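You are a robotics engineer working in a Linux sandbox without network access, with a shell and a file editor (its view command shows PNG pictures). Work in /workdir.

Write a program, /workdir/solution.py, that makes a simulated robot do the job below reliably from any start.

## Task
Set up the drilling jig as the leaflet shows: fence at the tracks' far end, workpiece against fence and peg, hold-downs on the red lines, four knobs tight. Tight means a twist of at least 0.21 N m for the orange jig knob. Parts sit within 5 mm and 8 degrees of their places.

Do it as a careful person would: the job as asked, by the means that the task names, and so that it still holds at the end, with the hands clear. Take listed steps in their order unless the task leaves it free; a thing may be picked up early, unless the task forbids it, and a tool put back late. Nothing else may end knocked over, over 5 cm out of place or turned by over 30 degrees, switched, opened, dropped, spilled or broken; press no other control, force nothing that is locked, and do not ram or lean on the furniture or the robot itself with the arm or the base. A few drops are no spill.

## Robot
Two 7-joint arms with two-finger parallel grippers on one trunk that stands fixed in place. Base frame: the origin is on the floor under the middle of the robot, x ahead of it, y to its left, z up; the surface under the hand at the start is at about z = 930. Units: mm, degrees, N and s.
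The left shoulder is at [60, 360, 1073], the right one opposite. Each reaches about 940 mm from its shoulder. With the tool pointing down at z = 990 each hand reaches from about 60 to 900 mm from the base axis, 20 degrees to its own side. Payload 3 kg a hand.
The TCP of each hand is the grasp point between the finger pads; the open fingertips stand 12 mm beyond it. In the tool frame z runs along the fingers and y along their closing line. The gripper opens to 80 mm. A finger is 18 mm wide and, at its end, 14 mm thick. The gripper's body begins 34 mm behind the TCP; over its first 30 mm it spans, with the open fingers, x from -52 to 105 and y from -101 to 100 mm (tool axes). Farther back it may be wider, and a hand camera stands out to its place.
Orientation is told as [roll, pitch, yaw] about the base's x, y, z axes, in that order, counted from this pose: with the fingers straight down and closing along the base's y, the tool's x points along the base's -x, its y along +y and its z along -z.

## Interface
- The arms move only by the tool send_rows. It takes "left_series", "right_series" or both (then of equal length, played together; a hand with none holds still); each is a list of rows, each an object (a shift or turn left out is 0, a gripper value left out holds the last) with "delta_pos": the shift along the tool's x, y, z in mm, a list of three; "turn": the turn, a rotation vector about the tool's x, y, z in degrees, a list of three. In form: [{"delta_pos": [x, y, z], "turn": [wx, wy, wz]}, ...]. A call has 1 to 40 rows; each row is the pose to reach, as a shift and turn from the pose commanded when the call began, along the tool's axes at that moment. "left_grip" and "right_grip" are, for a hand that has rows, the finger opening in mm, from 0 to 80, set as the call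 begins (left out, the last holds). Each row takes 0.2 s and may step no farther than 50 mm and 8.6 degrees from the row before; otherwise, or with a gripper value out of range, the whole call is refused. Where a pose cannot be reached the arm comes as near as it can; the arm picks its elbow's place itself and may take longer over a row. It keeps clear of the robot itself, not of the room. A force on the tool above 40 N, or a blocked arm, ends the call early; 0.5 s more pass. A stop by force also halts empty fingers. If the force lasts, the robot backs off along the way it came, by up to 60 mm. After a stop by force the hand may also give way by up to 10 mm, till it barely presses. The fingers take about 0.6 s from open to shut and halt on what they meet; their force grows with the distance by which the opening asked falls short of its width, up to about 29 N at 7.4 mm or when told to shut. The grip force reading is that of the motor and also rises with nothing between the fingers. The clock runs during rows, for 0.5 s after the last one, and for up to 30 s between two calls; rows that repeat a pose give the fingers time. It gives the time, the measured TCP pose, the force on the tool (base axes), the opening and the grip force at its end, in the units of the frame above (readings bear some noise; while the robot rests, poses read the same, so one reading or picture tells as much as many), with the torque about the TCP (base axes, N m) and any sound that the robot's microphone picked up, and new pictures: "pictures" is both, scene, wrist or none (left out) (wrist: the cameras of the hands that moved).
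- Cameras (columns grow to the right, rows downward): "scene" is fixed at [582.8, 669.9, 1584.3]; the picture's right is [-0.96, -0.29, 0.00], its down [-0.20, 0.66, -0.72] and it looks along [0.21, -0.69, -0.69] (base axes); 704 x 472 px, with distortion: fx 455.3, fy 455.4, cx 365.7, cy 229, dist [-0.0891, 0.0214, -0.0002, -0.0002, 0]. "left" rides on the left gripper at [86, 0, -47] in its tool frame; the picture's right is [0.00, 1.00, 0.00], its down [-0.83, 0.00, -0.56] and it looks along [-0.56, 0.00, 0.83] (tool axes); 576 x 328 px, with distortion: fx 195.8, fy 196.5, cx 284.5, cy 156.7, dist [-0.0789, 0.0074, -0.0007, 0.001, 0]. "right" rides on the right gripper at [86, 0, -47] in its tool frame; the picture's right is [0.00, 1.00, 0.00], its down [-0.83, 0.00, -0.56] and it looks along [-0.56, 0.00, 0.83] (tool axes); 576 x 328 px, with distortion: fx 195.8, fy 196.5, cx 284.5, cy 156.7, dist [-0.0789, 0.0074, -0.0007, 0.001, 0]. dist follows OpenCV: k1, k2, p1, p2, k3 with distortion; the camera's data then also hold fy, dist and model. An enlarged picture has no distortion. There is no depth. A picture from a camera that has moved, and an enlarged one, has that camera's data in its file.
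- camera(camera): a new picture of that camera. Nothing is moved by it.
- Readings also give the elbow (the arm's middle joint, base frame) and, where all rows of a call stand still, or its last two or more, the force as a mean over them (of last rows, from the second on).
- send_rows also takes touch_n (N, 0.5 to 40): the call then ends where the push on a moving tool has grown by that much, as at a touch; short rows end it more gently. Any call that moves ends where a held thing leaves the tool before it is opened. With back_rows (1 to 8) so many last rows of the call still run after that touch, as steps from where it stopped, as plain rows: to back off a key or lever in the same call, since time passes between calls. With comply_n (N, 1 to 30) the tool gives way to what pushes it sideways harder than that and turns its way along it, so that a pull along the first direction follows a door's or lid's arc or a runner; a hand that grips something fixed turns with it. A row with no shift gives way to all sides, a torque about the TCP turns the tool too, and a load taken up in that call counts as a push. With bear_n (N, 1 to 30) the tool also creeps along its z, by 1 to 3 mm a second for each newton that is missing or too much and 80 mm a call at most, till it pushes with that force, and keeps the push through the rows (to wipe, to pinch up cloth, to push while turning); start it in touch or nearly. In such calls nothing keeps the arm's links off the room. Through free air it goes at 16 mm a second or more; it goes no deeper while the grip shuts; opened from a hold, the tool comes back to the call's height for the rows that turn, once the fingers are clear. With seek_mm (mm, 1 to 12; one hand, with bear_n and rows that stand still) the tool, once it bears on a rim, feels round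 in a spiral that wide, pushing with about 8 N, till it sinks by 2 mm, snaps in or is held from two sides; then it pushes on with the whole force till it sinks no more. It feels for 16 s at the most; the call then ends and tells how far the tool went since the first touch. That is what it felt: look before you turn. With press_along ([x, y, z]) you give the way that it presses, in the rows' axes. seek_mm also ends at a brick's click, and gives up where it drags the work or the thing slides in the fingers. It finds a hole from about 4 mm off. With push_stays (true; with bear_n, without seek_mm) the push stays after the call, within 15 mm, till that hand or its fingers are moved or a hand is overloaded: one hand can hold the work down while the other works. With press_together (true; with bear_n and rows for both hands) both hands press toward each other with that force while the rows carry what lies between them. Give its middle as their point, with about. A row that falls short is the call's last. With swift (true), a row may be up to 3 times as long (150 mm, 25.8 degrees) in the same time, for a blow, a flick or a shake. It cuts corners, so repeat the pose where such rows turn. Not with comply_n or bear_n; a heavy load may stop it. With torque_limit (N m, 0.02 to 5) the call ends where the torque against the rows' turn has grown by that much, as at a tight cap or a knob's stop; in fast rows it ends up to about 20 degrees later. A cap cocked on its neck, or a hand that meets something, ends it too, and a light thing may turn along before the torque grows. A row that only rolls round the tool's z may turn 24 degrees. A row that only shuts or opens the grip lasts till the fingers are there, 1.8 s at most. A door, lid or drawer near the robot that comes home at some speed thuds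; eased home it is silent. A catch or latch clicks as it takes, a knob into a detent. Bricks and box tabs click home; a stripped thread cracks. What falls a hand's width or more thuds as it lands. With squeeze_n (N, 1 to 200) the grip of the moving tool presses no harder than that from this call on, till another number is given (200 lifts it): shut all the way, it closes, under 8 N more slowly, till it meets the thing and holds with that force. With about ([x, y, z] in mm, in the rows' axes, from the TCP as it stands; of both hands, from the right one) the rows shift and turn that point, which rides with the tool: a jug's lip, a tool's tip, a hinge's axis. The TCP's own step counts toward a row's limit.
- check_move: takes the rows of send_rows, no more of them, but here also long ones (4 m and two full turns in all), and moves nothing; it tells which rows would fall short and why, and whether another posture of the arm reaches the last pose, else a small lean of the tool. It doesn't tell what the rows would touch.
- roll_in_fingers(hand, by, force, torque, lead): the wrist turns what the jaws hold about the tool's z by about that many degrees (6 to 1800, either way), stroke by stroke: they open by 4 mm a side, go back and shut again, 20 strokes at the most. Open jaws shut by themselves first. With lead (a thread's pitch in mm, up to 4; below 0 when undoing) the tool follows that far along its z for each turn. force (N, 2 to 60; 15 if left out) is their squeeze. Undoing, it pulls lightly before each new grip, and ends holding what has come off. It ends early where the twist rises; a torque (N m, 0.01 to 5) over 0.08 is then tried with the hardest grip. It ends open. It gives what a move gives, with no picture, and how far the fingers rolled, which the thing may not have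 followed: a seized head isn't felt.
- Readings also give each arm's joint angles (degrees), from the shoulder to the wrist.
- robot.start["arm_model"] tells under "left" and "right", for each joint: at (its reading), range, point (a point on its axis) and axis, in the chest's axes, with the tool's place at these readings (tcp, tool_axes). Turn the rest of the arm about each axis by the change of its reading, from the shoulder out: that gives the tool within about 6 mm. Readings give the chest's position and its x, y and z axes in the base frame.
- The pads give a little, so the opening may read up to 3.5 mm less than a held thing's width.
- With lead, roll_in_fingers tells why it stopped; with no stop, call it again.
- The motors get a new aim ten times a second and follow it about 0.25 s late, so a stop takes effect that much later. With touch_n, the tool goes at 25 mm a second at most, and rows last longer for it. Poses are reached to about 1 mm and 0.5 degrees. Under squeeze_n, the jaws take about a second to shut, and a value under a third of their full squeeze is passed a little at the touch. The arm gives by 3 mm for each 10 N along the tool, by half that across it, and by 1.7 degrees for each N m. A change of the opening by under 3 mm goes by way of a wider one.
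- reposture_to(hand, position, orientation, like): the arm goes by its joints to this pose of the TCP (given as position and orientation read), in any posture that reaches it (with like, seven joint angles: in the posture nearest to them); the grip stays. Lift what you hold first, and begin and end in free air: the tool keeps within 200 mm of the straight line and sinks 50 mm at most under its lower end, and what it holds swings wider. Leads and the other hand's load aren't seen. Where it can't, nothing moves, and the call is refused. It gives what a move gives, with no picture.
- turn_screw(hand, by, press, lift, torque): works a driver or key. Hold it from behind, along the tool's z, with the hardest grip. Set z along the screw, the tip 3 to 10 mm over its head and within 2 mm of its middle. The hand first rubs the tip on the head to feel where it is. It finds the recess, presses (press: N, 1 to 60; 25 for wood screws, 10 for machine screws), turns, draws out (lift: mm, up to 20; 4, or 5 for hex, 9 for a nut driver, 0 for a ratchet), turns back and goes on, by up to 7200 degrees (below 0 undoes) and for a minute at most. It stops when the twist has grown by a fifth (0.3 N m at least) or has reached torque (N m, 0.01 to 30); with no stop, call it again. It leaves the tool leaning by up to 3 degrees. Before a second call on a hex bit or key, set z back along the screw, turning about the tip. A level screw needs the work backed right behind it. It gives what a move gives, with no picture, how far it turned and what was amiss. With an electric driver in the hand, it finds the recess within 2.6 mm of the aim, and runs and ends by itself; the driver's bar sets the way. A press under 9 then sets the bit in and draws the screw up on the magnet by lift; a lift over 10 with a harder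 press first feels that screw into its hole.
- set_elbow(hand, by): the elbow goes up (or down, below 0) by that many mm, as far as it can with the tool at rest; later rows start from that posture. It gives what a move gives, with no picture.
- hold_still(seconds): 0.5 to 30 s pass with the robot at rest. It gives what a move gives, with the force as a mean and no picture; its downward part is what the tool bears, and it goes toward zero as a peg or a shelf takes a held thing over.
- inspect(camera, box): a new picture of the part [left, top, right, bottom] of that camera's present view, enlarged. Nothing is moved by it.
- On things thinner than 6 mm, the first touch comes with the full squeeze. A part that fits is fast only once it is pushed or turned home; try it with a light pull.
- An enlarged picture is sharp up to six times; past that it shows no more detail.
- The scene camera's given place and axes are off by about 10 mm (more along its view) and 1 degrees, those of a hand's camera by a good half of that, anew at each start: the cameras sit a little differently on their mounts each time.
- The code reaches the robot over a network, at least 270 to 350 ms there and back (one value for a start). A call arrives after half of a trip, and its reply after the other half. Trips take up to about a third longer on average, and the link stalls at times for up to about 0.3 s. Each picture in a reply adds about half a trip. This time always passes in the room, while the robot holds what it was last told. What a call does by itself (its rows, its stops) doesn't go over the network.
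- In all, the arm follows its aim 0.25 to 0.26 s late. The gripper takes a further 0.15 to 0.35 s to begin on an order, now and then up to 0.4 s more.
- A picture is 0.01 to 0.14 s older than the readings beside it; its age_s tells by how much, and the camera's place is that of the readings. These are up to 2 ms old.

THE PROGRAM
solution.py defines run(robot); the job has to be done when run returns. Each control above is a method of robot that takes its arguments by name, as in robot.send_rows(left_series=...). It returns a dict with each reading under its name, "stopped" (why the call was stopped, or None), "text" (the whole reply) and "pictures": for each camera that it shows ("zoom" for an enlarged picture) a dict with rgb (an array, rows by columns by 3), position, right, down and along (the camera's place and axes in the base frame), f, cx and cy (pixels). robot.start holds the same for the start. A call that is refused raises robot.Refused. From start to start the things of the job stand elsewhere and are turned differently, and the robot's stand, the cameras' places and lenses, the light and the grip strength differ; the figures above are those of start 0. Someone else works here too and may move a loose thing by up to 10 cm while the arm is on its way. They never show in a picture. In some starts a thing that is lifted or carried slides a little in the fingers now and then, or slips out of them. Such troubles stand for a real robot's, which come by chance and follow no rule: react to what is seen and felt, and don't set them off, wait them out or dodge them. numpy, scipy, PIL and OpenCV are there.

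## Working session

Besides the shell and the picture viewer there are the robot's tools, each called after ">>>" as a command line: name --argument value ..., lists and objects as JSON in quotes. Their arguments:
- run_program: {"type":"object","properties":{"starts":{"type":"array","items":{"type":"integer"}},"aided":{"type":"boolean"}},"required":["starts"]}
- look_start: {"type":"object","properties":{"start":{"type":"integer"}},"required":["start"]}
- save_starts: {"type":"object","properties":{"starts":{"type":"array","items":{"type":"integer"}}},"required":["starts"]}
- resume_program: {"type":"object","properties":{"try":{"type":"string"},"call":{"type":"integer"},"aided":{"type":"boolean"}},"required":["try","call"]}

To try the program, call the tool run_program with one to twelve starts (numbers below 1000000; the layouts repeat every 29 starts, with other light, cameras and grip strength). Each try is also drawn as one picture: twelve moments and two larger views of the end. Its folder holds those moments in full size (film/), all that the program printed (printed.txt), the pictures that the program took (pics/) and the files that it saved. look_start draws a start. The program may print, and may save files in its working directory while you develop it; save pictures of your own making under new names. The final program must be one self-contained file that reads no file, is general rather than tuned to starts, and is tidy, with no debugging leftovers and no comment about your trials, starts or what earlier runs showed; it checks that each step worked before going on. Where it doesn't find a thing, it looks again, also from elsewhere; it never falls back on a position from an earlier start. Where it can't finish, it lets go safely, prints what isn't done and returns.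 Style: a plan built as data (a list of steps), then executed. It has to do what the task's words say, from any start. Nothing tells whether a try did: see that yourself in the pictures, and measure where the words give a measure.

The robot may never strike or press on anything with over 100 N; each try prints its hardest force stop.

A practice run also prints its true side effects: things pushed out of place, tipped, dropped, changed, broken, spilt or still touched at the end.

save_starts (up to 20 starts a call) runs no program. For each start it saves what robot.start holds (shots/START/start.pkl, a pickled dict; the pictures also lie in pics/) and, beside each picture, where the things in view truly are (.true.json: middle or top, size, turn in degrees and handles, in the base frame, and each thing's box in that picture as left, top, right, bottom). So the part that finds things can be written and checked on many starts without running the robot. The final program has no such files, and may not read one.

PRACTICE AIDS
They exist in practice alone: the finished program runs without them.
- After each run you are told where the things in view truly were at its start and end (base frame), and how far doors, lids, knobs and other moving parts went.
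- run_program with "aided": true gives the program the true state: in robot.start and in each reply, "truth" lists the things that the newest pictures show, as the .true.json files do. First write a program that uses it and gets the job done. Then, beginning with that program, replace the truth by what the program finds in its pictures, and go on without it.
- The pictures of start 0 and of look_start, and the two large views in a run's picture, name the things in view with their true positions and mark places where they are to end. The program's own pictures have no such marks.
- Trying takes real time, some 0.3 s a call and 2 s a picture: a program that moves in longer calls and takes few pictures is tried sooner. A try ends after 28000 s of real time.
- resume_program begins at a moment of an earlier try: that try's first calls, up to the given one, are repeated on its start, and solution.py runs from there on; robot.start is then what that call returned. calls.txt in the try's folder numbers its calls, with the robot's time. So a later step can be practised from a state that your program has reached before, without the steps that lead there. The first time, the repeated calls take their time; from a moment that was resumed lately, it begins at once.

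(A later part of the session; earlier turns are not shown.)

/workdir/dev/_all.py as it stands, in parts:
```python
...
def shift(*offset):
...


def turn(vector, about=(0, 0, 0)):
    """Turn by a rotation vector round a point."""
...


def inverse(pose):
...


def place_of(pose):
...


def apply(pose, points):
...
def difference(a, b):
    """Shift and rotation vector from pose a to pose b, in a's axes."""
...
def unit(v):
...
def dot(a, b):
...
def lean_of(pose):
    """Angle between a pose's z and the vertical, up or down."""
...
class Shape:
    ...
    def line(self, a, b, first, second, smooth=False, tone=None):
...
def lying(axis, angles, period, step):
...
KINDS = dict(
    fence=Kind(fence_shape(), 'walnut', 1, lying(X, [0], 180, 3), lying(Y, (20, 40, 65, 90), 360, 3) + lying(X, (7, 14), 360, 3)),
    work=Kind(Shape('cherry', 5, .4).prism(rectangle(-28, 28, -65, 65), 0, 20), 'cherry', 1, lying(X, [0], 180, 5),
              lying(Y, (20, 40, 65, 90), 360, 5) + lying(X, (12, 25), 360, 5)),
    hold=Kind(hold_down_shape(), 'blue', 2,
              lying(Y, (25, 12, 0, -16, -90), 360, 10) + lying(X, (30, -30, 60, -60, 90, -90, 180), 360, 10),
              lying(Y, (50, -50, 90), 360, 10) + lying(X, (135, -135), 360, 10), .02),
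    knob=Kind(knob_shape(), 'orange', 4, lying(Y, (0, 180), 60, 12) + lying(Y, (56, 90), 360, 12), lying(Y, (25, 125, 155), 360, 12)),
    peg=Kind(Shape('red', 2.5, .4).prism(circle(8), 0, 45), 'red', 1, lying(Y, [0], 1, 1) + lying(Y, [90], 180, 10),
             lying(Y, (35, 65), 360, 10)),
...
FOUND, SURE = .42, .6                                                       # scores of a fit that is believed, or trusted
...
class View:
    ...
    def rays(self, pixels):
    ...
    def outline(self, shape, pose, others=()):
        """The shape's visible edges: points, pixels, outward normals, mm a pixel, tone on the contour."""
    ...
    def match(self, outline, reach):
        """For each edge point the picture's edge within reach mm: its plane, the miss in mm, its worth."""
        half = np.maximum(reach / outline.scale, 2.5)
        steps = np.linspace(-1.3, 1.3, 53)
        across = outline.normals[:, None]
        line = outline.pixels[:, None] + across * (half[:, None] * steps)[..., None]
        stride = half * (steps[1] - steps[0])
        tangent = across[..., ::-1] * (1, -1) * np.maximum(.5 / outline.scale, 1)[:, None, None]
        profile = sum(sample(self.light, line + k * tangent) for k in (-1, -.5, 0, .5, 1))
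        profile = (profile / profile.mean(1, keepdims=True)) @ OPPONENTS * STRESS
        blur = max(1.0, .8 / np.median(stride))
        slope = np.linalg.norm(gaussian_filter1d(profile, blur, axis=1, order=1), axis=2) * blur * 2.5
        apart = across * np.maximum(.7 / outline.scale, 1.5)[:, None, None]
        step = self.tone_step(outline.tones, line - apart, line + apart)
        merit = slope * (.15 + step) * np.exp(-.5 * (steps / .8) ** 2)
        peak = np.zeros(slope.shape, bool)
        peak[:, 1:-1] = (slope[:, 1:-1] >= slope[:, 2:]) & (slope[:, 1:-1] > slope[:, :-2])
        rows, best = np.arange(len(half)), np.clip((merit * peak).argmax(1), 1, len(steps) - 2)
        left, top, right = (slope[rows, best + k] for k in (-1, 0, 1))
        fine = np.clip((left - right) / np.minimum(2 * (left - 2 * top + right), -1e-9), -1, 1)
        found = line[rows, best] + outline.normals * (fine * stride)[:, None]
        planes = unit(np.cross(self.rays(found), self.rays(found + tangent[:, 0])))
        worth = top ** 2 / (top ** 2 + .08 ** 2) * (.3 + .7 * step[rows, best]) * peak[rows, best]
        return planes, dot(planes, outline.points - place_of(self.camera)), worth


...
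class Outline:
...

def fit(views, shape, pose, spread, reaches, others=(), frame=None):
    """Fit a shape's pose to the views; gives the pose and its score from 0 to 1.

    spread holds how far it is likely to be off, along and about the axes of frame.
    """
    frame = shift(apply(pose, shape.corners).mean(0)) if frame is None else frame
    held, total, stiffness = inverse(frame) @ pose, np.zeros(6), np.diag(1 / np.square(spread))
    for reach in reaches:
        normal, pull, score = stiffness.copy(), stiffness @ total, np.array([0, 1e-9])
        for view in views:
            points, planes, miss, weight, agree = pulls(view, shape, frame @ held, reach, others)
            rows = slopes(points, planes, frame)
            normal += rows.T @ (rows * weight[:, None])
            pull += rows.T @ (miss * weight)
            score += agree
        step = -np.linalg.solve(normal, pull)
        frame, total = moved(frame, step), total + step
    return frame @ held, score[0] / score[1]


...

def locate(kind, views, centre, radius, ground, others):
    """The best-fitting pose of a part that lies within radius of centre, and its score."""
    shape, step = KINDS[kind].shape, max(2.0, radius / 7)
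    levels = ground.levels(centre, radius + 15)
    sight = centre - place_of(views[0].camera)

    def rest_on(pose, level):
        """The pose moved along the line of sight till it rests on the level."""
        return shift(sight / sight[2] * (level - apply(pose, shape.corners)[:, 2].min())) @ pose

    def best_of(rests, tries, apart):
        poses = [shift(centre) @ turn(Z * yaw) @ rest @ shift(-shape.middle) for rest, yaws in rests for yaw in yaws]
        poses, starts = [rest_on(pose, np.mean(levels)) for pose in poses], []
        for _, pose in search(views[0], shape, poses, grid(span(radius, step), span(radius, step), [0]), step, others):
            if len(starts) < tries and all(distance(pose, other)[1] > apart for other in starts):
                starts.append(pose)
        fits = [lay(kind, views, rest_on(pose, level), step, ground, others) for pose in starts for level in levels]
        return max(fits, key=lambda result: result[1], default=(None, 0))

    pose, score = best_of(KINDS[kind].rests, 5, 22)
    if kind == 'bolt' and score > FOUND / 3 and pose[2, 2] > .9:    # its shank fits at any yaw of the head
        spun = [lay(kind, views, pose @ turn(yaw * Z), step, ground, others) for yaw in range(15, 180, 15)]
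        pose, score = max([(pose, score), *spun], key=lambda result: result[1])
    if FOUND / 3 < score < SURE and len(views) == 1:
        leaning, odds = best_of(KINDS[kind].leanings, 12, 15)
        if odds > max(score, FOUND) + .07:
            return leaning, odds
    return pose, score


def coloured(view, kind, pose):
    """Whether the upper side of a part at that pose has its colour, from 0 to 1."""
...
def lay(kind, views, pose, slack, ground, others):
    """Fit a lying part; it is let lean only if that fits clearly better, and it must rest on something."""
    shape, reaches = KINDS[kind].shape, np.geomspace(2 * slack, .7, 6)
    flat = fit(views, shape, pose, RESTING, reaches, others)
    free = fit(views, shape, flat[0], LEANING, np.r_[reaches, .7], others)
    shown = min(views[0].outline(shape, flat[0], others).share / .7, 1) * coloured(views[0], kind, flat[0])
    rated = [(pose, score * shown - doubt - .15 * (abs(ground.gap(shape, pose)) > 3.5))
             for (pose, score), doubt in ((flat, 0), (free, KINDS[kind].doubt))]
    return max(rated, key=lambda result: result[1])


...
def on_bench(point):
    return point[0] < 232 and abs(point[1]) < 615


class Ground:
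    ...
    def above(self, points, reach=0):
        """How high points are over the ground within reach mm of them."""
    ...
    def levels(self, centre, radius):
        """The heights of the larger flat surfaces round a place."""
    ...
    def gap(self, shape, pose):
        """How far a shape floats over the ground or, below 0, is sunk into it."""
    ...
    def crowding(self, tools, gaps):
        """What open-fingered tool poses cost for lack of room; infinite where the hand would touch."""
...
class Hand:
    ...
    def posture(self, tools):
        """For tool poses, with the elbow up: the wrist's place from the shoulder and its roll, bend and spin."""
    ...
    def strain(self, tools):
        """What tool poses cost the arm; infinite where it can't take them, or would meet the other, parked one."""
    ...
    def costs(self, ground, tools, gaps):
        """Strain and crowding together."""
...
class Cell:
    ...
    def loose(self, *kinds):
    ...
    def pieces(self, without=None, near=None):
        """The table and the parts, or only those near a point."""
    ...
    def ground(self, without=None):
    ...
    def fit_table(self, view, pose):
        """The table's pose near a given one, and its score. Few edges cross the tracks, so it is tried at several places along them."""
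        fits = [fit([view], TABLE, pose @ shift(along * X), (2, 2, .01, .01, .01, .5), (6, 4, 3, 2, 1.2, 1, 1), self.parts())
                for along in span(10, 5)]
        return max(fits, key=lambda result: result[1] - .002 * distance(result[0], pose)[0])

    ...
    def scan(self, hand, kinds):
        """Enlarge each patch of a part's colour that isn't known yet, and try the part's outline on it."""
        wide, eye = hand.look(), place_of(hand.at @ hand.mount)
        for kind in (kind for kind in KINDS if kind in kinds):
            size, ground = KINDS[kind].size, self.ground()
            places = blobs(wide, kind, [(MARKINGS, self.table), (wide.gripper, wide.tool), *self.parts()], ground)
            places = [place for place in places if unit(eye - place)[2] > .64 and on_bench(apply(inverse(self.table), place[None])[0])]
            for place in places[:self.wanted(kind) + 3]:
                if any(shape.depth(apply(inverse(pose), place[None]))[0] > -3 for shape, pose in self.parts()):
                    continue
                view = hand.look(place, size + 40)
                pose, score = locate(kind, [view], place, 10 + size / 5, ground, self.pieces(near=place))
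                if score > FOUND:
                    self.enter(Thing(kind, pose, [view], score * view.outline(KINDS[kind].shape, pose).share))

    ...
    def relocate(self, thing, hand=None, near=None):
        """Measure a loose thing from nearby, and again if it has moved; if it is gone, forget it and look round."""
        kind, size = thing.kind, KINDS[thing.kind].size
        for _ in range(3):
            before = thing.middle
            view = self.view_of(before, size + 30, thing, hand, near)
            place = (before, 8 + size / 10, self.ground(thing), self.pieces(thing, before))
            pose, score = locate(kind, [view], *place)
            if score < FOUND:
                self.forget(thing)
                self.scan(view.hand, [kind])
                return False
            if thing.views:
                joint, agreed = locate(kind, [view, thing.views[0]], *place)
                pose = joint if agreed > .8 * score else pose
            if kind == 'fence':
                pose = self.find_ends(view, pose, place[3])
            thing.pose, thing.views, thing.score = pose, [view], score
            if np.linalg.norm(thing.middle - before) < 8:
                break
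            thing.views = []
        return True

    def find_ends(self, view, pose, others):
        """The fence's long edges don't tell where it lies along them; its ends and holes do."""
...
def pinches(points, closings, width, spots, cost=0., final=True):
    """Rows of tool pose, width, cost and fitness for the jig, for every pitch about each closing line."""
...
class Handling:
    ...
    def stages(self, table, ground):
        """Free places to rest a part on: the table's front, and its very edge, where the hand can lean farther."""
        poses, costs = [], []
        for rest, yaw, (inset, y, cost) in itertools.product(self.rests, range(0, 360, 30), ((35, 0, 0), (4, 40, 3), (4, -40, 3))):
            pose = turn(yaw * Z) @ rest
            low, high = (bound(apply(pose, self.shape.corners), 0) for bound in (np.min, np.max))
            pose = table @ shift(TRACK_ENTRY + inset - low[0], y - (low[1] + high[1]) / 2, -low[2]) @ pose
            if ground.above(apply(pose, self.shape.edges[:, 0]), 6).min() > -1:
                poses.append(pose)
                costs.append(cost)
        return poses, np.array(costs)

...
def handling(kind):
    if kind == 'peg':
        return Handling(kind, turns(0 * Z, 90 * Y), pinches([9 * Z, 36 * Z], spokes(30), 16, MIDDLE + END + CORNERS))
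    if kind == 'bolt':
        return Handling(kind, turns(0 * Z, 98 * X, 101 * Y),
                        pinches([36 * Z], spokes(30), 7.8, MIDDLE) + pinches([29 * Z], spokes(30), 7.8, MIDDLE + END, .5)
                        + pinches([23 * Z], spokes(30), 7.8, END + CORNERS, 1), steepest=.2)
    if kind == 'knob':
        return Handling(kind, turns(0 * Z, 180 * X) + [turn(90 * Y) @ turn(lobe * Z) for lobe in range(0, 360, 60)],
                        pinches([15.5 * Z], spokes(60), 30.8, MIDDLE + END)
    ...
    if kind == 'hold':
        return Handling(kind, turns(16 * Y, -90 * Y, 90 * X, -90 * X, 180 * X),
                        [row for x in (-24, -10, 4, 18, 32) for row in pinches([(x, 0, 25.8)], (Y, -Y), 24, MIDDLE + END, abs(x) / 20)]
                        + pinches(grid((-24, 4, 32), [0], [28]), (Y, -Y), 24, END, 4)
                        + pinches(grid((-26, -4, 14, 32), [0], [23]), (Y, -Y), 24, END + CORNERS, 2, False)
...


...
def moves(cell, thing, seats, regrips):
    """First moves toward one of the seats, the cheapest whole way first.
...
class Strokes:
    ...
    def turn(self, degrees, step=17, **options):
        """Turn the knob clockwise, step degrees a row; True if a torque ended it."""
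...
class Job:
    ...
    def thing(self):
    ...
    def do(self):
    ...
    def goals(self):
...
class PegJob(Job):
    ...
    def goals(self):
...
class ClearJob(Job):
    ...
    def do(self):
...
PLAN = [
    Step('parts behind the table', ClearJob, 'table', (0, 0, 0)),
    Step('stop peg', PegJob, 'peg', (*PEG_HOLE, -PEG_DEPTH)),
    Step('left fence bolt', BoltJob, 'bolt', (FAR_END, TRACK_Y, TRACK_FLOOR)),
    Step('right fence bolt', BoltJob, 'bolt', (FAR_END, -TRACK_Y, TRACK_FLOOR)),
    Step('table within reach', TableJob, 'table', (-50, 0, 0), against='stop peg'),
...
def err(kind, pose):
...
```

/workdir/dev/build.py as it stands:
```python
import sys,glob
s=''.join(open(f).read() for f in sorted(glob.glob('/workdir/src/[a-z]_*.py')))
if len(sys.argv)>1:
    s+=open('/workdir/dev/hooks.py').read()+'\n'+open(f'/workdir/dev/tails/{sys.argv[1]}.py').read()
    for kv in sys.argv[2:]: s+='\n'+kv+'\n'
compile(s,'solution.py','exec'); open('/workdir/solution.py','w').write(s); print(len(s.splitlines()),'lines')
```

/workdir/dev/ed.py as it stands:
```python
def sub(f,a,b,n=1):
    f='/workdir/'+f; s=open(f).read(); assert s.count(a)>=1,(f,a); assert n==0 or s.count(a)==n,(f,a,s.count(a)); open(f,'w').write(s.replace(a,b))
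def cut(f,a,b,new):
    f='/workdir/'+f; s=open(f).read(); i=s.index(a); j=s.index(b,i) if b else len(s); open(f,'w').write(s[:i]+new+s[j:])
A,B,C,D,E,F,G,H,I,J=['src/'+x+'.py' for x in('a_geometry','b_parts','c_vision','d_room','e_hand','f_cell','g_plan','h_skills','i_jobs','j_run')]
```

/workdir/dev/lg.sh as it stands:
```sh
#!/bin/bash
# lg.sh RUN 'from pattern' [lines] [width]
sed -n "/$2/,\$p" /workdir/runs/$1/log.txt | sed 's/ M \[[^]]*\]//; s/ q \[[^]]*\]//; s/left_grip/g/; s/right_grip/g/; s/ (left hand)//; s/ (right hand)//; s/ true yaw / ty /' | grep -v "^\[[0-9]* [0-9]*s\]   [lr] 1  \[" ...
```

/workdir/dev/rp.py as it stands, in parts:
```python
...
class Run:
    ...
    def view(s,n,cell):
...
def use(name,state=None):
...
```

View /workdir/pics/a.png

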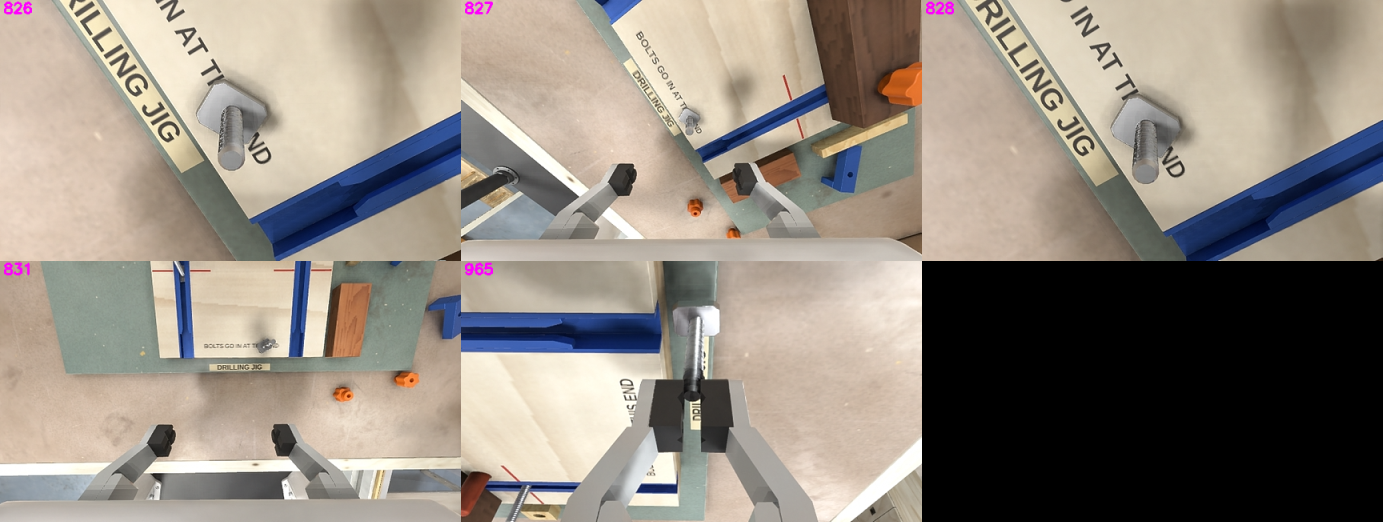

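```bash
cd /workdir && dev/lg.sh 028_start175 '^\[821 ' 30 165 | grep -aE "locate bolt"; cd dev; cat > t43.py <<'EOF'
import rp,sys,time
from rp import *
r,cell=use('028_start175','state11'); r.quiet=True
for t in cell.loose('bolt'): cell.things.remove(t)
_lay=rp.lay
def lay(kind,views,pose,*a):
    o=_lay(kind,views,pose,*a); print('    ',err('bolt',pose)[:62],'->',f'{o[1]:.2f}',err('bolt',o[0])[:62]); return o
rp.lay=lay
for n in (826,):
    v=r.view(n,cell); c=np.array([609.1,-99.6,1002.]); t0=time.time()
    print(cell.ground().levels(c,13.7+15))
    p,s=locate('bolt',[v],c,13.7,cell.ground(),cell.pieces(near=c)); print(n,f'{s:.2f}',err('bolt',p) if p is not None else None,round(time.time()-t0,1))
    tp=shift(609,-100,978)@turn(118*Z); print('true',lay('bolt',[v],tp,2,cell.ground(),cell.pieces(near=c))[1], coloured(v,'bolt',tp), v.outline(KINDS['bolt'].shape,tp,cell.pieces(near=c)).share)
EOF
python3 t43.py
```

```text
[826 1597s] locate bolt [826] 0.31 [ 599.4 -100.5  985.2] yaw -116.8 tilt 98.0 ERR [ -9.6  -0.5 -17.8] ty -152.0 tilt 0
[828 1597s] locate bolt [828] 0.18 [ 624.  -110.7  985.2] yaw 55.5 tilt 98.0 ERR [ 15.  -10.7 -17.8] ty -152.0 tilt 0
[832 1608s] locate bolt [832] 0.31 [ 587.4 -101.   985.2] yaw -118.7 tilt 98.0 ERR [-21.6  -1.  -17.8] ty -152.0 tilt 0
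[838 1625s] locate bolt [838] 0.18 [633.  -28.1 985.2] yaw 88.4 tilt 98.0 ERR [ 24.   71.9 -17.8] ty -152.0 tilt 0
[839 1625s] locate bolt [839] 0.28 [ 556.1 -102.4  953.9] yaw 92.2 tilt 0.0 ERR [-52.9  -2.4 -49.1] ty -152.0 tilt 0
[843 1634s] locate bolt [843] 0.20 [ 675.7 -194.9  986.5] yaw 115.4 tilt 101.0 ERR [ 66.7 -94.9 -16.5] ty -152.0 tilt 0
[847 1640s] locate bolt [847] 0.48 [ 727.7 -265.9  970.7] yaw 85.4 tilt 101.0 ERR [ -67.3 -104.9  -22.3] ty 87.0 tilt 0
[848 1640s] locate bolt [848] 0.21 [ 687.2 -196.7  985.1] yaw 3.2 tilt 105.6 ERR [-107.8  -35.7   -7.9] ty 87.0 tilt 0
[849 1640s] locate bolt [849] 0.33 [ 727.4 -271.9  950.5] yaw -85.0 tilt 101.0 ERR [ -67.6 -110.9  -42.5] ty 87.0 tilt 0
[855 1665s] locate bolt [855] 0.21 [339.4 400.2 938.3] yaw -77.7 tilt 101.0 ERR [-389.6  360.2  -53.7] ty -89.0 tilt 0
[856 1665s] locate bolt [856] 0.18 [347.8 336.5 937.1] yaw -14.5 tilt 98.0 ERR [-381.2  296.5  -54.9] ty -89.0 tilt 0
[860 1672s] locate bolt [860] 0.14 [575.3 325.8 953.9] yaw 179.7 tilt 0.0 ERR [-153.7  285.8  -38.1] ty -89.0 tilt 0
[942.1 978.  978.1]
     [ 602.5 -112.4  966.1] yaw 36.0 tilt 0.0 ERR [ -6.5 -12.4 -36. -> -0.05 [ 602.3 -114.6  966.1] yaw 34.6 tilt 0.0 ERR [ -6.7 -14.6 -36.
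     [ 609.1 -101.6 1002. ] yaw 36.0 tilt 0.0 ERR [ 0.1 -1.6 -1. ]  -> 0.40 [ 608.8 -100.7 1002. ] yaw 40.9 tilt 0.0 ERR [-0.2 -0.7 -1. ] 
     [ 609.1 -101.6 1002.1] yaw 36.0 tilt 0.0 ERR [ 0.1 -1.6 -0.9]  -> 0.40 [ 608.9 -100.6 1002.1] yaw 40.9 tilt 0.0 ERR [-0.1 -0.6 -0.9] 
     [ 602.5 -112.4  966.1] yaw 96.0 tilt 0.0 ERR [ -6.5 -12.4 -36. -> -0.05 [ 602.4 -114.3  966.1] yaw 96.3 tilt 0.0 ERR [ -6.6 -14.3 -36.
     [ 609.1 -101.6 1002. ] yaw 96.0 tilt 0.0 ERR [ 0.1 -1.6 -1. ]  -> 0.64 [ 609.  -100.5 1002. ] yaw 110.0 tilt 0.0 ERR [ 0.  -0.5 -1. ]
     [ 609.1 -101.6 1002.1] yaw 96.0 tilt 0.0 ERR [ 0.1 -1.6 -0.9]  -> 0.67 [ 609.  -100.5 1002.1] yaw 111.6 tilt 0.0 ERR [ 0.  -0.5 -0.9]
     [ 602.5 -112.4  966.1] yaw 120.0 tilt 0.0 ERR [ -6.5 -12.4 -36 -> -0.05 [ 602.3 -114.7  966.1] yaw 117.6 tilt 0.0 ERR [ -6.7 -14.7 -36
     [ 609.1 -101.6 1002. ] yaw 120.0 tilt 0.0 ERR [ 0.1 -1.6 -1. ] -> 0.68 [ 609.  -100.5 1002. ] yaw 119.9 tilt 0.0 ERR [ 0.  -0.5 -1. ]
     [ 609.1 -101.6 1002.1] yaw 120.0 tilt 0.0 ERR [ 0.1 -1.6 -0.9] -> 0.68 [ 609.1 -100.5 1002.1] yaw 119.8 tilt 0.0 ERR [ 0.1 -0.5 -0.9]
     [ 602.5 -112.4  966.1] yaw 168.0 tilt 0.0 ERR [ -6.5 -12.4 -36 -> -0.05 [ 602.3 -114.7  966.1] yaw 165.4 tilt 0.0 ERR [ -6.7 -14.7 -36
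     [ 609.1 -101.6 1002. ] yaw 168.0 tilt 0.0 ERR [ 0.1 -1.6 -1. ] -> 0.46 [ 609.1 -100.6 1002. ] yaw 169.4 tilt 0.0 ERR [ 0.1 -0.6 -1. ]
     [ 609.1 -101.6 1002.1] yaw 168.0 tilt 0.0 ERR [ 0.1 -1.6 -0.9] -> 0.46 [ 609.1 -100.5 1002.1] yaw 169.2 tilt 0.0 ERR [ 0.1 -0.5 -0.9]
     [ 602.5 -112.4  966.1] yaw 72.0 tilt 0.0 ERR [ -6.5 -12.4 -36. -> -0.05 [ 602.3 -114.8  966.1] yaw 70.1 tilt 0.0 ERR [ -6.7 -14.8 -36.
     [ 609.1 -101.6 1002. ] yaw 72.0 tilt 0.0 ERR [ 0.1 -1.6 -1. ]  -> 0.51 [ 609.  -100.5 1002. ] yaw 67.4 tilt 0.0 ERR [ 0.  -0.5 -1. ] 
     [ 609.1 -101.6 1002.1] yaw 72.0 tilt 0.0 ERR [ 0.1 -1.6 -0.9]  -> 0.51 [ 609.1 -100.5 1002.1] yaw 67.6 tilt 0.0 ERR [ 0.1 -0.5 -0.9] 
     [ 609.1 -100.5 1002.1] yaw 134.8 tilt 0.0 ERR [ 0.1 -0.5 -0.9] -> 0.67 [ 609.  -100.4 1002.1] yaw 124.0 tilt 0.0 ERR [ 0.  -0.4 -0.9]
     [ 609.1 -100.5 1002.1] yaw 149.8 tilt 0.0 ERR [ 0.1 -0.5 -0.9] -> 0.57 [ 609.  -100.4 1002.1] yaw 131.8 tilt 0.0 ERR [ 0.  -0.4 -0.9]
     [ 609.1 -100.5 1002.1] yaw 164.8 tilt 0.0 ERR [ 0.1 -0.5 -0.9] -> 0.48 [ 609.1 -100.5 1002.1] yaw 171.4 tilt 0.0 ERR [ 0.1 -0.5 -0.9]
     [ 609.1 -100.5 1002.1] yaw 179.8 tilt 0.0 ERR [ 0.1 -0.5 -0.9] -> 0.51 [ 609.  -100.4 1002.1] yaw -179.3 tilt 0.0 ERR [ 0.  -0.4 -0.9
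     [ 609.1 -100.5 1002.1] yaw -165.2 tilt 0.0 ERR [ 0.1 -0.5 -0.9 -> 0.49 [ 609.1 -100.3 1002.1] yaw -171.4 tilt 0.0 ERR [ 0.1 -0.3 -0.9
     [ 609.1 -100.5 1002.1] yaw -150.2 tilt 0.0 ERR [ 0.1 -0.5 -0.9 -> 0.45 [ 609.  -100.4 1002.1] yaw -154.9 tilt 0.0 ERR [-0.  -0.4 -0.9
     [ 609.1 -100.5 1002.1] yaw -135.2 tilt 0.0 ERR [ 0.1 -0.5 -0.9 -> 0.47 [ 609.  -100.3 1002.1] yaw -127.2 tilt 0.0 ERR [ 0.  -0.3 -0.9
     [ 609.1 -100.5 1002.1] yaw -120.2 tilt 0.0 ERR [ 0.1 -0.5 -0.9 -> 0.51 [ 609.1 -100.5 1002.1] yaw -115.8 tilt 0.0 ERR [ 0.1 -0.5 -0.9
     [ 609.1 -100.5 1002.1] yaw -105.2 tilt 0.0 ERR [ 0.1 -0.5 -0.9 -> 0.51 [ 609.1 -100.4 1002.1] yaw -112.2 tilt 0.0 ERR [ 0.1 -0.4 -0.9
     [ 609.1 -100.5 1002.1] yaw -90.2 tilt 0.0 ERR [ 0.1 -0.5 -0.9] -> 0.62 [ 609.  -100.4 1002.1] yaw -72.8 tilt 0.0 ERR [ 0.  -0.4 -0.9]
     [ 609.1 -100.5 1002.1] yaw -75.2 tilt 0.0 ERR [ 0.1 -0.5 -0.9] -> 0.70 [ 609.  -100.5 1002.1] yaw -63.1 tilt 0.0 ERR [ 0.  -0.5 -0.9]
826 0.70 [ 609.  -100.5 1002.1] yaw -63.1 tilt 0.0 ERR [ 0.  -0.5 -0.9] true yaw -152.0 tilt 0 1.0
     [ 609. -100. 1002.] yaw 118.0 tilt 0.0 ERR [ 0.  0. -1.] true  -> 0.70 [ 609.  -100.4 1002. ] yaw 118.3 tilt 0.0 ERR [ 0.  -0.4 -1. ]
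true 0.7025009310109236 1 1.0
```

```bash
cd /workdir && dev/lg.sh 027_start129 'STEP 11' 400 150 | grep -aE "locate bolt|TROUBLE" | head -5;  dev/lg.sh 027_start129 '^\[68[0-9] ' 40 150 | grep -aE "locate bolt|TROUBLE" | head -5; dev/lg.sh 028_start172 'STEP 14' 300 165 | grep -aE "STEP|PICK|PUSH|TROUBLE|locate|ASIDE" | head -24; head -30 dev/t35.py | cut -c1-200
```

```text
[595 1153s] locate bolt [595] 0.03 [ 297.5 -432.4  938.4] yaw -93.3 tilt 101.0 ERR [-498.5 -372.4  -54.6] ty -91.0 tilt 0
[597 1153s] locate bolt [597] 0.34 [ 227.  -372.5  954. ] yaw 5.5 tilt 0.0 ERR [-569.  -312.5  -39. ] ty -91.0 tilt 0
[598 1153s] locate bolt [598] 0.30 [ 238.7 -491.6  937.2] yaw -86.5 tilt 98.0 ERR [-557.3 -431.6  -55.8] ty -91.0 tilt 0
[599 1153s] locate bolt [599] 0.56 [ 239.4 -549.1  948.4] yaw 1.0 tilt 130.0 ERR [-556.6 -489.1  -44.6] ty -91.0 tilt 0
[599 1153s] TROUBLE the bolt is no longer where it lay
[692 1342s] locate bolt [692] 0.42 [ 250.8 -539.7  938.4] yaw 90.7 tilt 101.0 ERR [-545.2 -479.7  -54.6] ty -91.0 tilt 0
[694 1342s] locate bolt [694] 0.40 [ 142.4 -476.4  954. ] yaw 25.3 tilt 0.0 ERR [-653.6 -416.4  -39. ] ty -91.0 tilt 0
[695 1342s] locate bolt [695] 0.38 [ 208.  -475.   938.4] yaw 87.8 tilt 101.0 ERR [-588.  -415.   -54.6] ty -91.0 tilt 0
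[696 1342s] locate bolt [696] 0.42 [ 270.6 -544.8  937.2] yaw 0.7 tilt 98.0 ERR [-525.4 -484.8  -55.8] ty -91.0 tilt 0
[696 1342s] TROUBLE the bolt is no longer where it lay
[895 1783s] === STEP 14 right hold-down
[904 1808s] locate hold [904] 0.67 [ 583.1 -376.9  940.7] yaw -87.8 tilt 89.1 ERR [-0.9  0.1 -1.3] ty 93.0 tilt 90
[904 1808s] locate hold [904, 66] 0.67 [ 583.2 -376.4  942.4] yaw -87.6 tilt 88.6 ERR [-0.8  0.6  0.4] ty 93.0 tilt 90
[904 1808s] relocate True hold 0.67 [ 583.2 -376.4  942.4] yaw -87.6 tilt 88.6 ERR [-0.8  0.6  0.4] ty 93.0 tilt 90
[905 1808s] PICK hold right cost 71.7 lean 40>50 final False tcp [29.63  9.73 25.8 ]
[926 1868s] locate hold [926] 0.84 [ 690.5  -14.8 1018.9] yaw 59.3 tilt 90.0 ERR [ 0.5  0.2 -0.1] ty -144.0 tilt 90
[926 1868s] relocate True hold 0.84 [ 690.5  -14.8 1018.9] yaw 59.3 tilt 90.0 ERR [ 0.5  0.2 -0.1] ty -144.0 tilt 90
[927 1868s] PICK hold right cost 38.5 lean 0>0 final False tcp [21.   0.  25.8]
[946 1917s] locate hold [946] 0.83 [ 661.5   24.3 1017.4] yaw 76.7 tilt 90.1 ERR [-0.5  0.3 -1.6] ty -91.0 tilt 90
[946 1917s] relocate True hold 0.83 [ 661.5   24.3 1017.4] yaw 76.7 tilt 90.1 ERR [-0.5  0.3 -1.6] ty -91.0 tilt 90
[949 1931s] PICK hold right cost 38.6 lean 0>0 final False tcp [21.   0.  25.8]
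[968 1972s] locate hold [968] 0.30 [674.3 -36.6 993.1] yaw 58.7 tilt 176.6 ERR [ 11.3  19.4 -25.9] ty -90.0 tilt 90
[970 1972s] locate hold [970] 0.83 [ 663.4  -55.2 1018.1] yaw 36.2 tilt 90.4 ERR [ 0.4  0.8 -0.9] ty -90.0 tilt 90
[970 1972s] relocate False hold 0.83 [ 663.5  -55.5 1017.5] yaw -20.7 tilt 90.0 ERR [ 0.5  0.5 -1.5] ty -90.0 tilt 90
[970 1972s] TROUBLE the hold is no longer where it lay
[1074 2220s] locate hold [1074] 0.48 [ 661.4  -57.9 1018. ] yaw 61.3 tilt 94.8 ERR [-1.6 -1.9 -1. ] ty -90.0 tilt 90
[1074 2220s] locate hold [1074, 970] 0.37 [ 661.5  -58.2 1016.9] yaw 61.2 tilt 95.2 ERR [-1.5 -2.2 -2.1] ty -90.0 tilt 90
[1074 2220s] relocate True hold 0.48 [ 661.4  -57.9 1018. ] yaw 61.3 tilt 94.8 ERR [-1.6 -1.9 -1. ] ty -90.0 tilt 90
[1075 2220s] PICK hold right cost 42.6 lean 5>0 final False tcp [21.   0.  25.8]
[1095 2271s] locate hold [1095] 0.68 [ 686.7  -16.5 1018.9] yaw -108.9 tilt 90.0 ERR [-0.3 -0.5 -0.1] ty -61.0 tilt 90
[1095 2271s] relocate True hold 0.68 [ 686.7  -16.5 1018.9] yaw -108.9 tilt 90.0 ERR [-0.3 -0.5 -0.1] ty -61.0 tilt 90
[1098 2284s] PICK hold left cost 26.5 lean 50>40 final True tcp [22.5   0.   31.16]
[1122 2332s] === STEP 15 right clamp knob
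[1129 2344s] locate knob [1129] 0.88 [ 663.9 -295.6  953.1] yaw 59.8 tilt 0.0 ERR [-1.1 -0.6  0.1] ty 180.0 tilt 0
import rp,sys,time
from rp import *
R_=Run.__new__(Run); R_.quiet=True; R_.n=0; R_.truth=[]; rp.R=R_
cell,_=restore(R_,f'/workdir/runs/027_start150/state16.pkl'); step=PLAN[16]; job=step.job(cell,step); thing=cell.loose(step.kind)[0]
H=handling(step.kind); g=cell.ground(thing); p0=thing.pose
m=moves(cell,thing,job.seats,3)[0]; thing.pose=m.goal; m2=moves(cell,thing,job.seats,3)[0]
print(thing.middle, heading(thing.pose[:,0]))
for yaw in (-4,-2,-1,-.5,.5,1,2,4):
    t=turn(yaw*Z,thing.middle)@m2.start@m2.grip; print(yaw,m2.hand.costs(g,t[None],m2.width+7),m2.hand.strain(t[None]), end='; ')
print()
for d in ((2,0,0),(3,0,0),(0,2,0),(0,-2,0),(0,-3,0),(0,0,-.6)):
    t=shift(*d)@m2.start@m2.grip; print(d,m2.hand.costs(g,t[None],m2.width+7), end='; ')
t=m2.start@m2.grip; print(); print('fingers',[g.above(finger_points(t[None],np.array([m2.width+7])),s).min().round(1) for s in (0,2,7)],'body',[g.above(apply(t,BODY),s).min().round(1) for s in (0,5,10
e=H.efforts(cell.hands.values(),g,[thing.pose])[0]; ok=np.isfinite(e).any(0); L=lean_of(thing.pose@H.tools)
print({int(l):int((ok&(abs(L-l)<1)).sum()) for l in range(0,70,10)})
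import re
for l in open('/workdir/runs/027_start150/log.txt'):
    if re.match(r'\[(79[4-9]|80[0-2]) ',l) and ('refit' in l or 'measure' in l): print(l[:150].strip())
```

```bash
cd /workdir/dev && cat > t44.py <<'EOF'
import rp,sys,time
from rp import *
r,cell=use('028_start172','state14'); r.quiet=True
def parts(h,t):
    w,roll,bend,spin=h.posture(t); return f'{h.name[0]} lean {lean_of(t):.0f} reach {np.linalg.norm(w):.0f} roll {roll:.0f} bend {bend:.0f} spin {spin:.0f} strain {h.strain(t[None])[0]:.1f}'
job=PLAN[14].job(cell,PLAN[14]); _p=rp._pick; goals=[]
class Stop(Exception): pass
def pk(cell,thing,m):
    g=cell.ground(thing); H=handling('hold')
    if goals:
        print('landed off by',difference(goals[-1],thing.pose).round(1))
        keep=thing.pose; thing.pose=goals[-1]; us=cell.used_stages; cell.used_stages=[]; n=moves(cell,thing,job.seats,3)[0]; cell.used_stages=us; thing.pose=keep
        for nm,t in (('nominal',goals[-1]@n.grip),('actual',keep@n.grip)):
            print('  ',nm,f'{n.cost:.1f}',n.final,parts(n.hand,t),'hover',n.hand.strain((shift(30*Z)@t)[None]),'crowd',g.crowding(t[None],np.array([n.width+7])),'wrist',g.above(n.hand.posture(t)[0]+n.hand.shoulder,14).round())
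        print('   goal',parts(n.hand,n.goal@n.grip),n.hand.costs(g,(n.goal@n.grip)[None],n.width+7))
    print('PICK',f'{m.cost:.1f}',m.final); goals.append(m.goal)
    if len(goals)==3: raise Stop
    _p(cell,thing,m)
rp._pick=pk
try: job.do()
except Stop: pass
r,cell=use('028_start175','state11'); v=r.view(831,cell); eye=place_of(v.camera)
for px in ((288,258),(100,259),(480,257)):
    ray=v.rays(np.array([px],float))[0]; print(apply(inverse(cell.board[1]),(eye+ray*(930-eye[2])/ray[2])[None]))
EOF
python3 t44.py
```

```text
PICK 71.7 False
landed off by [-0.  -0.2 -0.1  0.   0.  -0. ]
   nominal 36.6 False r lean 0 reach 660 roll 0 bend 71 spin -73 strain 0.2 hover [0.15] crowd [0.] wrist 296.0
   actual 36.6 False r lean 0 reach 660 roll -0 bend 71 spin -73 strain 0.2 hover [0.14] crowd [0.] wrist 296.0
   goal r lean 0 reach 653 roll 0 bend 70 spin 16 strain 0.1 [0.06]
PICK 38.5 False
landed off by [-1.5 -0.1 -0.4 -0.3 -0.1 -0. ]
   nominal 22.4 True l lean 50 reach 643 roll -48 bend 83 spin -75 strain 7.8 hover [7.81] crowd [0.] wrist 258.0
   actual 22.4 True l lean 50 reach 644 roll -48 bend 83 spin -76 strain 7.9 hover [7.84] crowd [inf] wrist 256.0
   goal l lean 40 reach 707 roll -41 bend 61 spin 144 strain 8.2 [12.18]
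PICK 38.6 False
[[-397.29   22.67  -48.21]]
[[-392.19  409.82  -47.7 ]]
[[-402.63 -378.85  -48.73]]
```

```bash
cd /workdir && for k in hold knob peg bolt work fence; do echo -n "$k: "; cat runs/02[78]_*/log.txt | grep -a "relocate True $k" | sed -E 's/.*ERR \[([^]]*)\].*/\1/' | awk '{n++; if($3<-1.6)a++; if($3>1.6)b++; d=sqrt($1*$1+$2*$2); if(d>2)c++} END{print n, "low",a+0,"high",b+0,"xy>2",c+0}'; done; cat runs/02[78]_*/log.txt | grep -a "relocate False" | awk '{print $5}' | sort | uniq -c; grep -n "key=lambda result: result\[1\]" src/*
```

```text
hold: 82 low 0 high 7 xy>2 3
knob: 179 low 0 high 5 xy>2 0
peg: 27 low 0 high 0 xy>2 0
bolt: 123 low 2 high 2 xy>2 0
work: 25 low 0 high 4 xy>2 0
fence: 28 low 0 high 1 xy>2 0
      6 bolt
      1 hold
      5 knob
src/c_vision.py:257:        return max(fits, key=lambda result: result[1], default=(None, 0))
src/c_vision.py:262:        pose, score = max([(pose, score), *spun], key=lambda result: result[1])
src/c_vision.py:286:    return max(rated, key=lambda result: result[1])
src/f_cell.py:122:        return max(fits, key=lambda result: result[1] - .002 * distance(result[0], pose)[0])
src/f_cell.py:135:            pose, score = max(fits, key=lambda result: result[1], default=(None, 0))
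src/f_cell.py:292:            pose, score = max(fits, key=lambda result: result[1])
```

```bash
cd /workdir && python3 - <<'EOF'
import sys; sys.path.insert(0,'/workdir/dev')
from ed import *
sub(C,"""def fit(views, shape, pose, spread""","""def best(fits):
    \"\"\"The (pose, score) with the highest score.\"\"\"
    return max(fits, key=lambda result: result[1], default=(None, 0))


def fit(views, shape, pose, spread""")
sub(C,"""        fits = [lay(kind, views, rest_on(pose, level), step, ground, others) for pose in starts for level in levels]
        return max(fits, key=lambda result: result[1], default=(None, 0))
""","""        return best(lay(kind, views, rest_on(pose, level), step, ground, others) for pose in starts for level in levels)
""")
sub(C,"max([(pose, score), *spun], key=lambda result: result[1])","best([(pose, score), *spun])")
sub(C,"""    rated = [(pose, score * shown - doubt - .15 * (abs(ground.gap(shape, pose)) > 3.5))
             for (pose, score), doubt in ((flat, 0), (free, KINDS[kind].doubt))]
    return max(rated, key=lambda result: result[1])
""","""    return best((pose, score * shown - doubt - .15 * (abs(ground.gap(shape, pose)) > 3.5))
                for (pose, score), doubt in ((flat, 0), (free, KINDS[kind].doubt)))
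""")
sub(F,"max(fits, key=lambda result: result[1], default=(None, 0))","best(fits)")
sub(F,"pose, score = max(fits, key=lambda result: result[1])","pose, score = best(fits)")
# 'best' is a local name in match()
cut(C,"        rows, best = np.arange(len(half))","        return planes, dot(planes","""        rows, at = np.arange(len(half)), np.clip((merit * peak).argmax(1), 1, len(steps) - 2)
        left, top, right = (slope[rows, at + k] for k in (-1, 0, 1))
        fine = np.clip((left - right) / np.minimum(2 * (left - 2 * top + right), -1e-9), -1, 1)
        found = line[rows, at] + outline.normals * (fine * stride)[:, None]
        planes = unit(np.cross(self.rays(found), self.rays(found + tangent[:, 0])))
        worth = top ** 2 / (top ** 2 + .08 ** 2) * (.3 + .7 * step[rows, at]) * peak[rows, at]
""")
sub(C,"def locate(kind, views, centre, radius, ground, others):","def locate(kind, views, centre, radius, ground, others, guess=None):")
sub(C,"""    pose, score = best_of(KINDS[kind].rests, 5, 22)
""","""    pose, score = best_of(KINDS[kind].rests, 5, 22)
    if guess is not None and score < SURE:
        pose, score = best([(pose, score), lay(kind, views, guess, step, ground, others)])
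""")
sub(F,"""            place = (before, 8 + size / 10, self.ground(thing), self.pieces(thing, before))
""","""            others = self.pieces(thing, before)
            place = (before, 8 + size / 10, self.ground(thing), others, thing.pose)
""")
sub(F,"self.find_ends(view, pose, place[3])","self.find_ends(view, pose, others)")
sub(D,"return point[0] < 232 and","return -380 < point[0] < 232 and")
# long lines
sub(B,"""lying(Y, (56, 90), 360, 12), lying(Y, (25, 125, 155), 360, 12)),""","""lying(Y, (56, 90), 360, 12),
              lying(Y, (25, 125, 155), 360, 12)),""")
sub(F,'''"""The table's pose near a given one, and its score. Few edges cross the tracks, so it is tried at several places along them."""''','''"""The table's pose near a given one, and its score. Few edges cross the tracks, so several shifts that way are tried."""''')
sub(F,"""if unit(eye - place)[2] > .64 and on_bench(""","""
                      if unit(eye - place)[2] > .64 and on_bench(""")
sub(F,"[place for place in places \n","[place for place in places\n")
sub(G,"""        poses, costs = [], []
        for rest, yaw, (inset, y, cost) in itertools.product(self.rests, range(0, 360, 30), ((35, 0, 0), (4, 40, 3), (4, -40, 3))):""","""        poses, costs, spots = [], [], ((35, 0, 0), (4, 40, 3), (4, -40, 3))
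        for rest, yaw, (inset, y, cost) in itertools.product(self.rests, range(0, 360, 30), spots):""")
sub(G,"""[row for x in (-24, -10, 4, 18, 32) for row in pinches(""","""[row for x in (-24, -10, 4, 18, 32)
                         for row in pinches(""")
EOF
grep -n "\bbest\b" src/*.py | grep -v '"""' | cut -c1-140; cd dev; cat > t45.py <<'EOF'
import rp,sys,time
from rp import *
for run,k,kind in (('028_start175',11,'bolt'),('028_start172',14,'hold')):
    r,cell=use(run,f'state{k}'); r.quiet=False
    say=r.say; r.say=lambda *a:(a[0] in('locate','relocate','TROUBLE')) and print(r.n,*[str(x)[:100] for x in a])
    try: PLAN[k].job(cell,PLAN[k]).do()
    except BaseException as e: print('stop',type(e).__name__,str(e)[:80])
EOF
python3 t45.py
```

```text
src/c_vision.py:169:def best(fits):
src/c_vision.py:261:        return best(lay(kind, views, rest_on(pose, level), step, ground, others) for pose in starts for level in levels)
src/c_vision.py:265:        pose, score = best([(pose, score), lay(kind, views, guess, step, ground, others)])
src/c_vision.py:268:        pose, score = best([(pose, score), *spun])
src/c_vision.py:290:    return best((pose, score * shown - doubt - .15 * (abs(ground.gap(shape, pose)) > 3.5))
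src/f_cell.py:135:            pose, score = best(fits)
src/f_cell.py:294:            pose, score = best(fits)
787 locate bolt [787] 0.69 [680.5 357.9 937.1] yaw 179.7 tilt 98.0 ERR [-0.5 -0.1  0.1] true yaw 89.0 tilt 98
787 locate bolt [787, 89] 0.68 [680.6 357.7 937.1] yaw 179.4 tilt 98.0 ERR [-0.4 -0.3  0.1] true yaw 89.0 tilt 98
787 relocate True bolt 0.69 [680.6 357.7 937.1] yaw 179.4 tilt 98.0 ERR [-0.4 -0.3  0.1] true yaw 89.0 tilt 98
806 locate bolt [806] 0.63 [648.4 -63.5 985.2] yaw -59.6 tilt 98.0 ERR [0.4 0.5 0.2] true yaw -150.0 tilt 98
806 relocate True bolt 0.63 [648.4 -63.5 985.2] yaw -59.6 tilt 98.0 ERR [0.4 0.5 0.2] true yaw -150.0 tilt 98
826 locate bolt [826] 0.70 [ 609.  -100.4 1002.1] yaw -63.1 tilt 0.1 ERR [ 0.  -0.4 -0.9] true yaw -152.0 tilt 0
826 relocate True bolt 0.70 [ 609.  -100.4 1002.1] yaw -63.1 tilt 0.1 ERR [ 0.  -0.4 -0.9] true yaw -152.0 tilt 0
stop AssertionError (827, 'inspect', 'check_move')
904 locate hold [904] 0.67 [ 583.1 -376.9  940.7] yaw -87.8 tilt 89.1 ERR [-0.9  0.1 -1.3] true yaw 93.0 tilt 90
904 locate hold [904, 66] 0.67 [ 583.2 -376.4  942.4] yaw -87.6 tilt 88.6 ERR [-0.8  0.6  0.4] true yaw 93.0 tilt 90
904 relocate True hold 0.67 [ 583.2 -376.4  942.4] yaw -87.6 tilt 88.6 ERR [-0.8  0.6  0.4] true yaw 93.0 tilt 90
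926 locate hold [926] 0.84 [ 690.5  -14.8 1018.9] yaw 59.3 tilt 90.0 ERR [ 0.5  0.2 -0.1] true yaw -144.0 tilt 90
926 relocate True hold 0.84 [ 690.5  -14.8 1018.9] yaw 59.3 tilt 90.0 ERR [ 0.5  0.2 -0.1] true yaw -144.0 tilt 90
946 locate hold [946] 0.83 [ 661.5   24.3 1017.4] yaw 76.7 tilt 90.1 ERR [-0.5  0.3 -1.6] true yaw -91.0 tilt 90
946 relocate True hold 0.83 [ 661.5   24.3 1017.4] yaw 76.7 tilt 90.1 ERR [-0.5  0.3 -1.6] true yaw -91.0 tilt 90
968 locate hold [968] 0.82 [ 663.6  -54.8 1017.5] yaw -20.3 tilt 90.0 ERR [ 0.6  1.2 -1.5] true yaw -90.0 tilt 90
968 relocate True hold 0.82 [ 663.6  -54.8 1017.5] yaw -20.3 tilt 90.0 ERR [ 0.6  1.2 -1.5] true yaw -90.0 tilt 90
stop AssertionError (969, 'inspect', 'check_move')
```

```bash
cd /workdir && python3 dev/build.py && rm -rf src_029 && cp -r src src_029 && cp solution.py dev/final_029.py && grep -nE "open\(|pickle|truth|DEV|import |print\(" solution.py; awk '{ if (length($0)>130) print length($0)": "NR }' solution.py; python3 -c "import solution; print(len(solution.PLAN))"; rm -rf __pycache__
```

```text
2153 lines
7:import contextlib
8:import functools
9:import itertools
10:from dataclasses import dataclass
12:import cv2
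13:import numpy as np
14:from scipy.ndimage import gaussian_filter1d, maximum_filter1d
15:from scipy.spatial.transform import Rotation
2099:                print(f'putting back: {trouble}')
2132:            print(f'{name}: {trouble}')
2147:        print(f'giving up: {trouble}')
2152:            print(f'at the end: {trouble}')
2153:    print('not done: ' + ', '.join(step.name for step in undone) if undone else 'the jig is set up')
17
```

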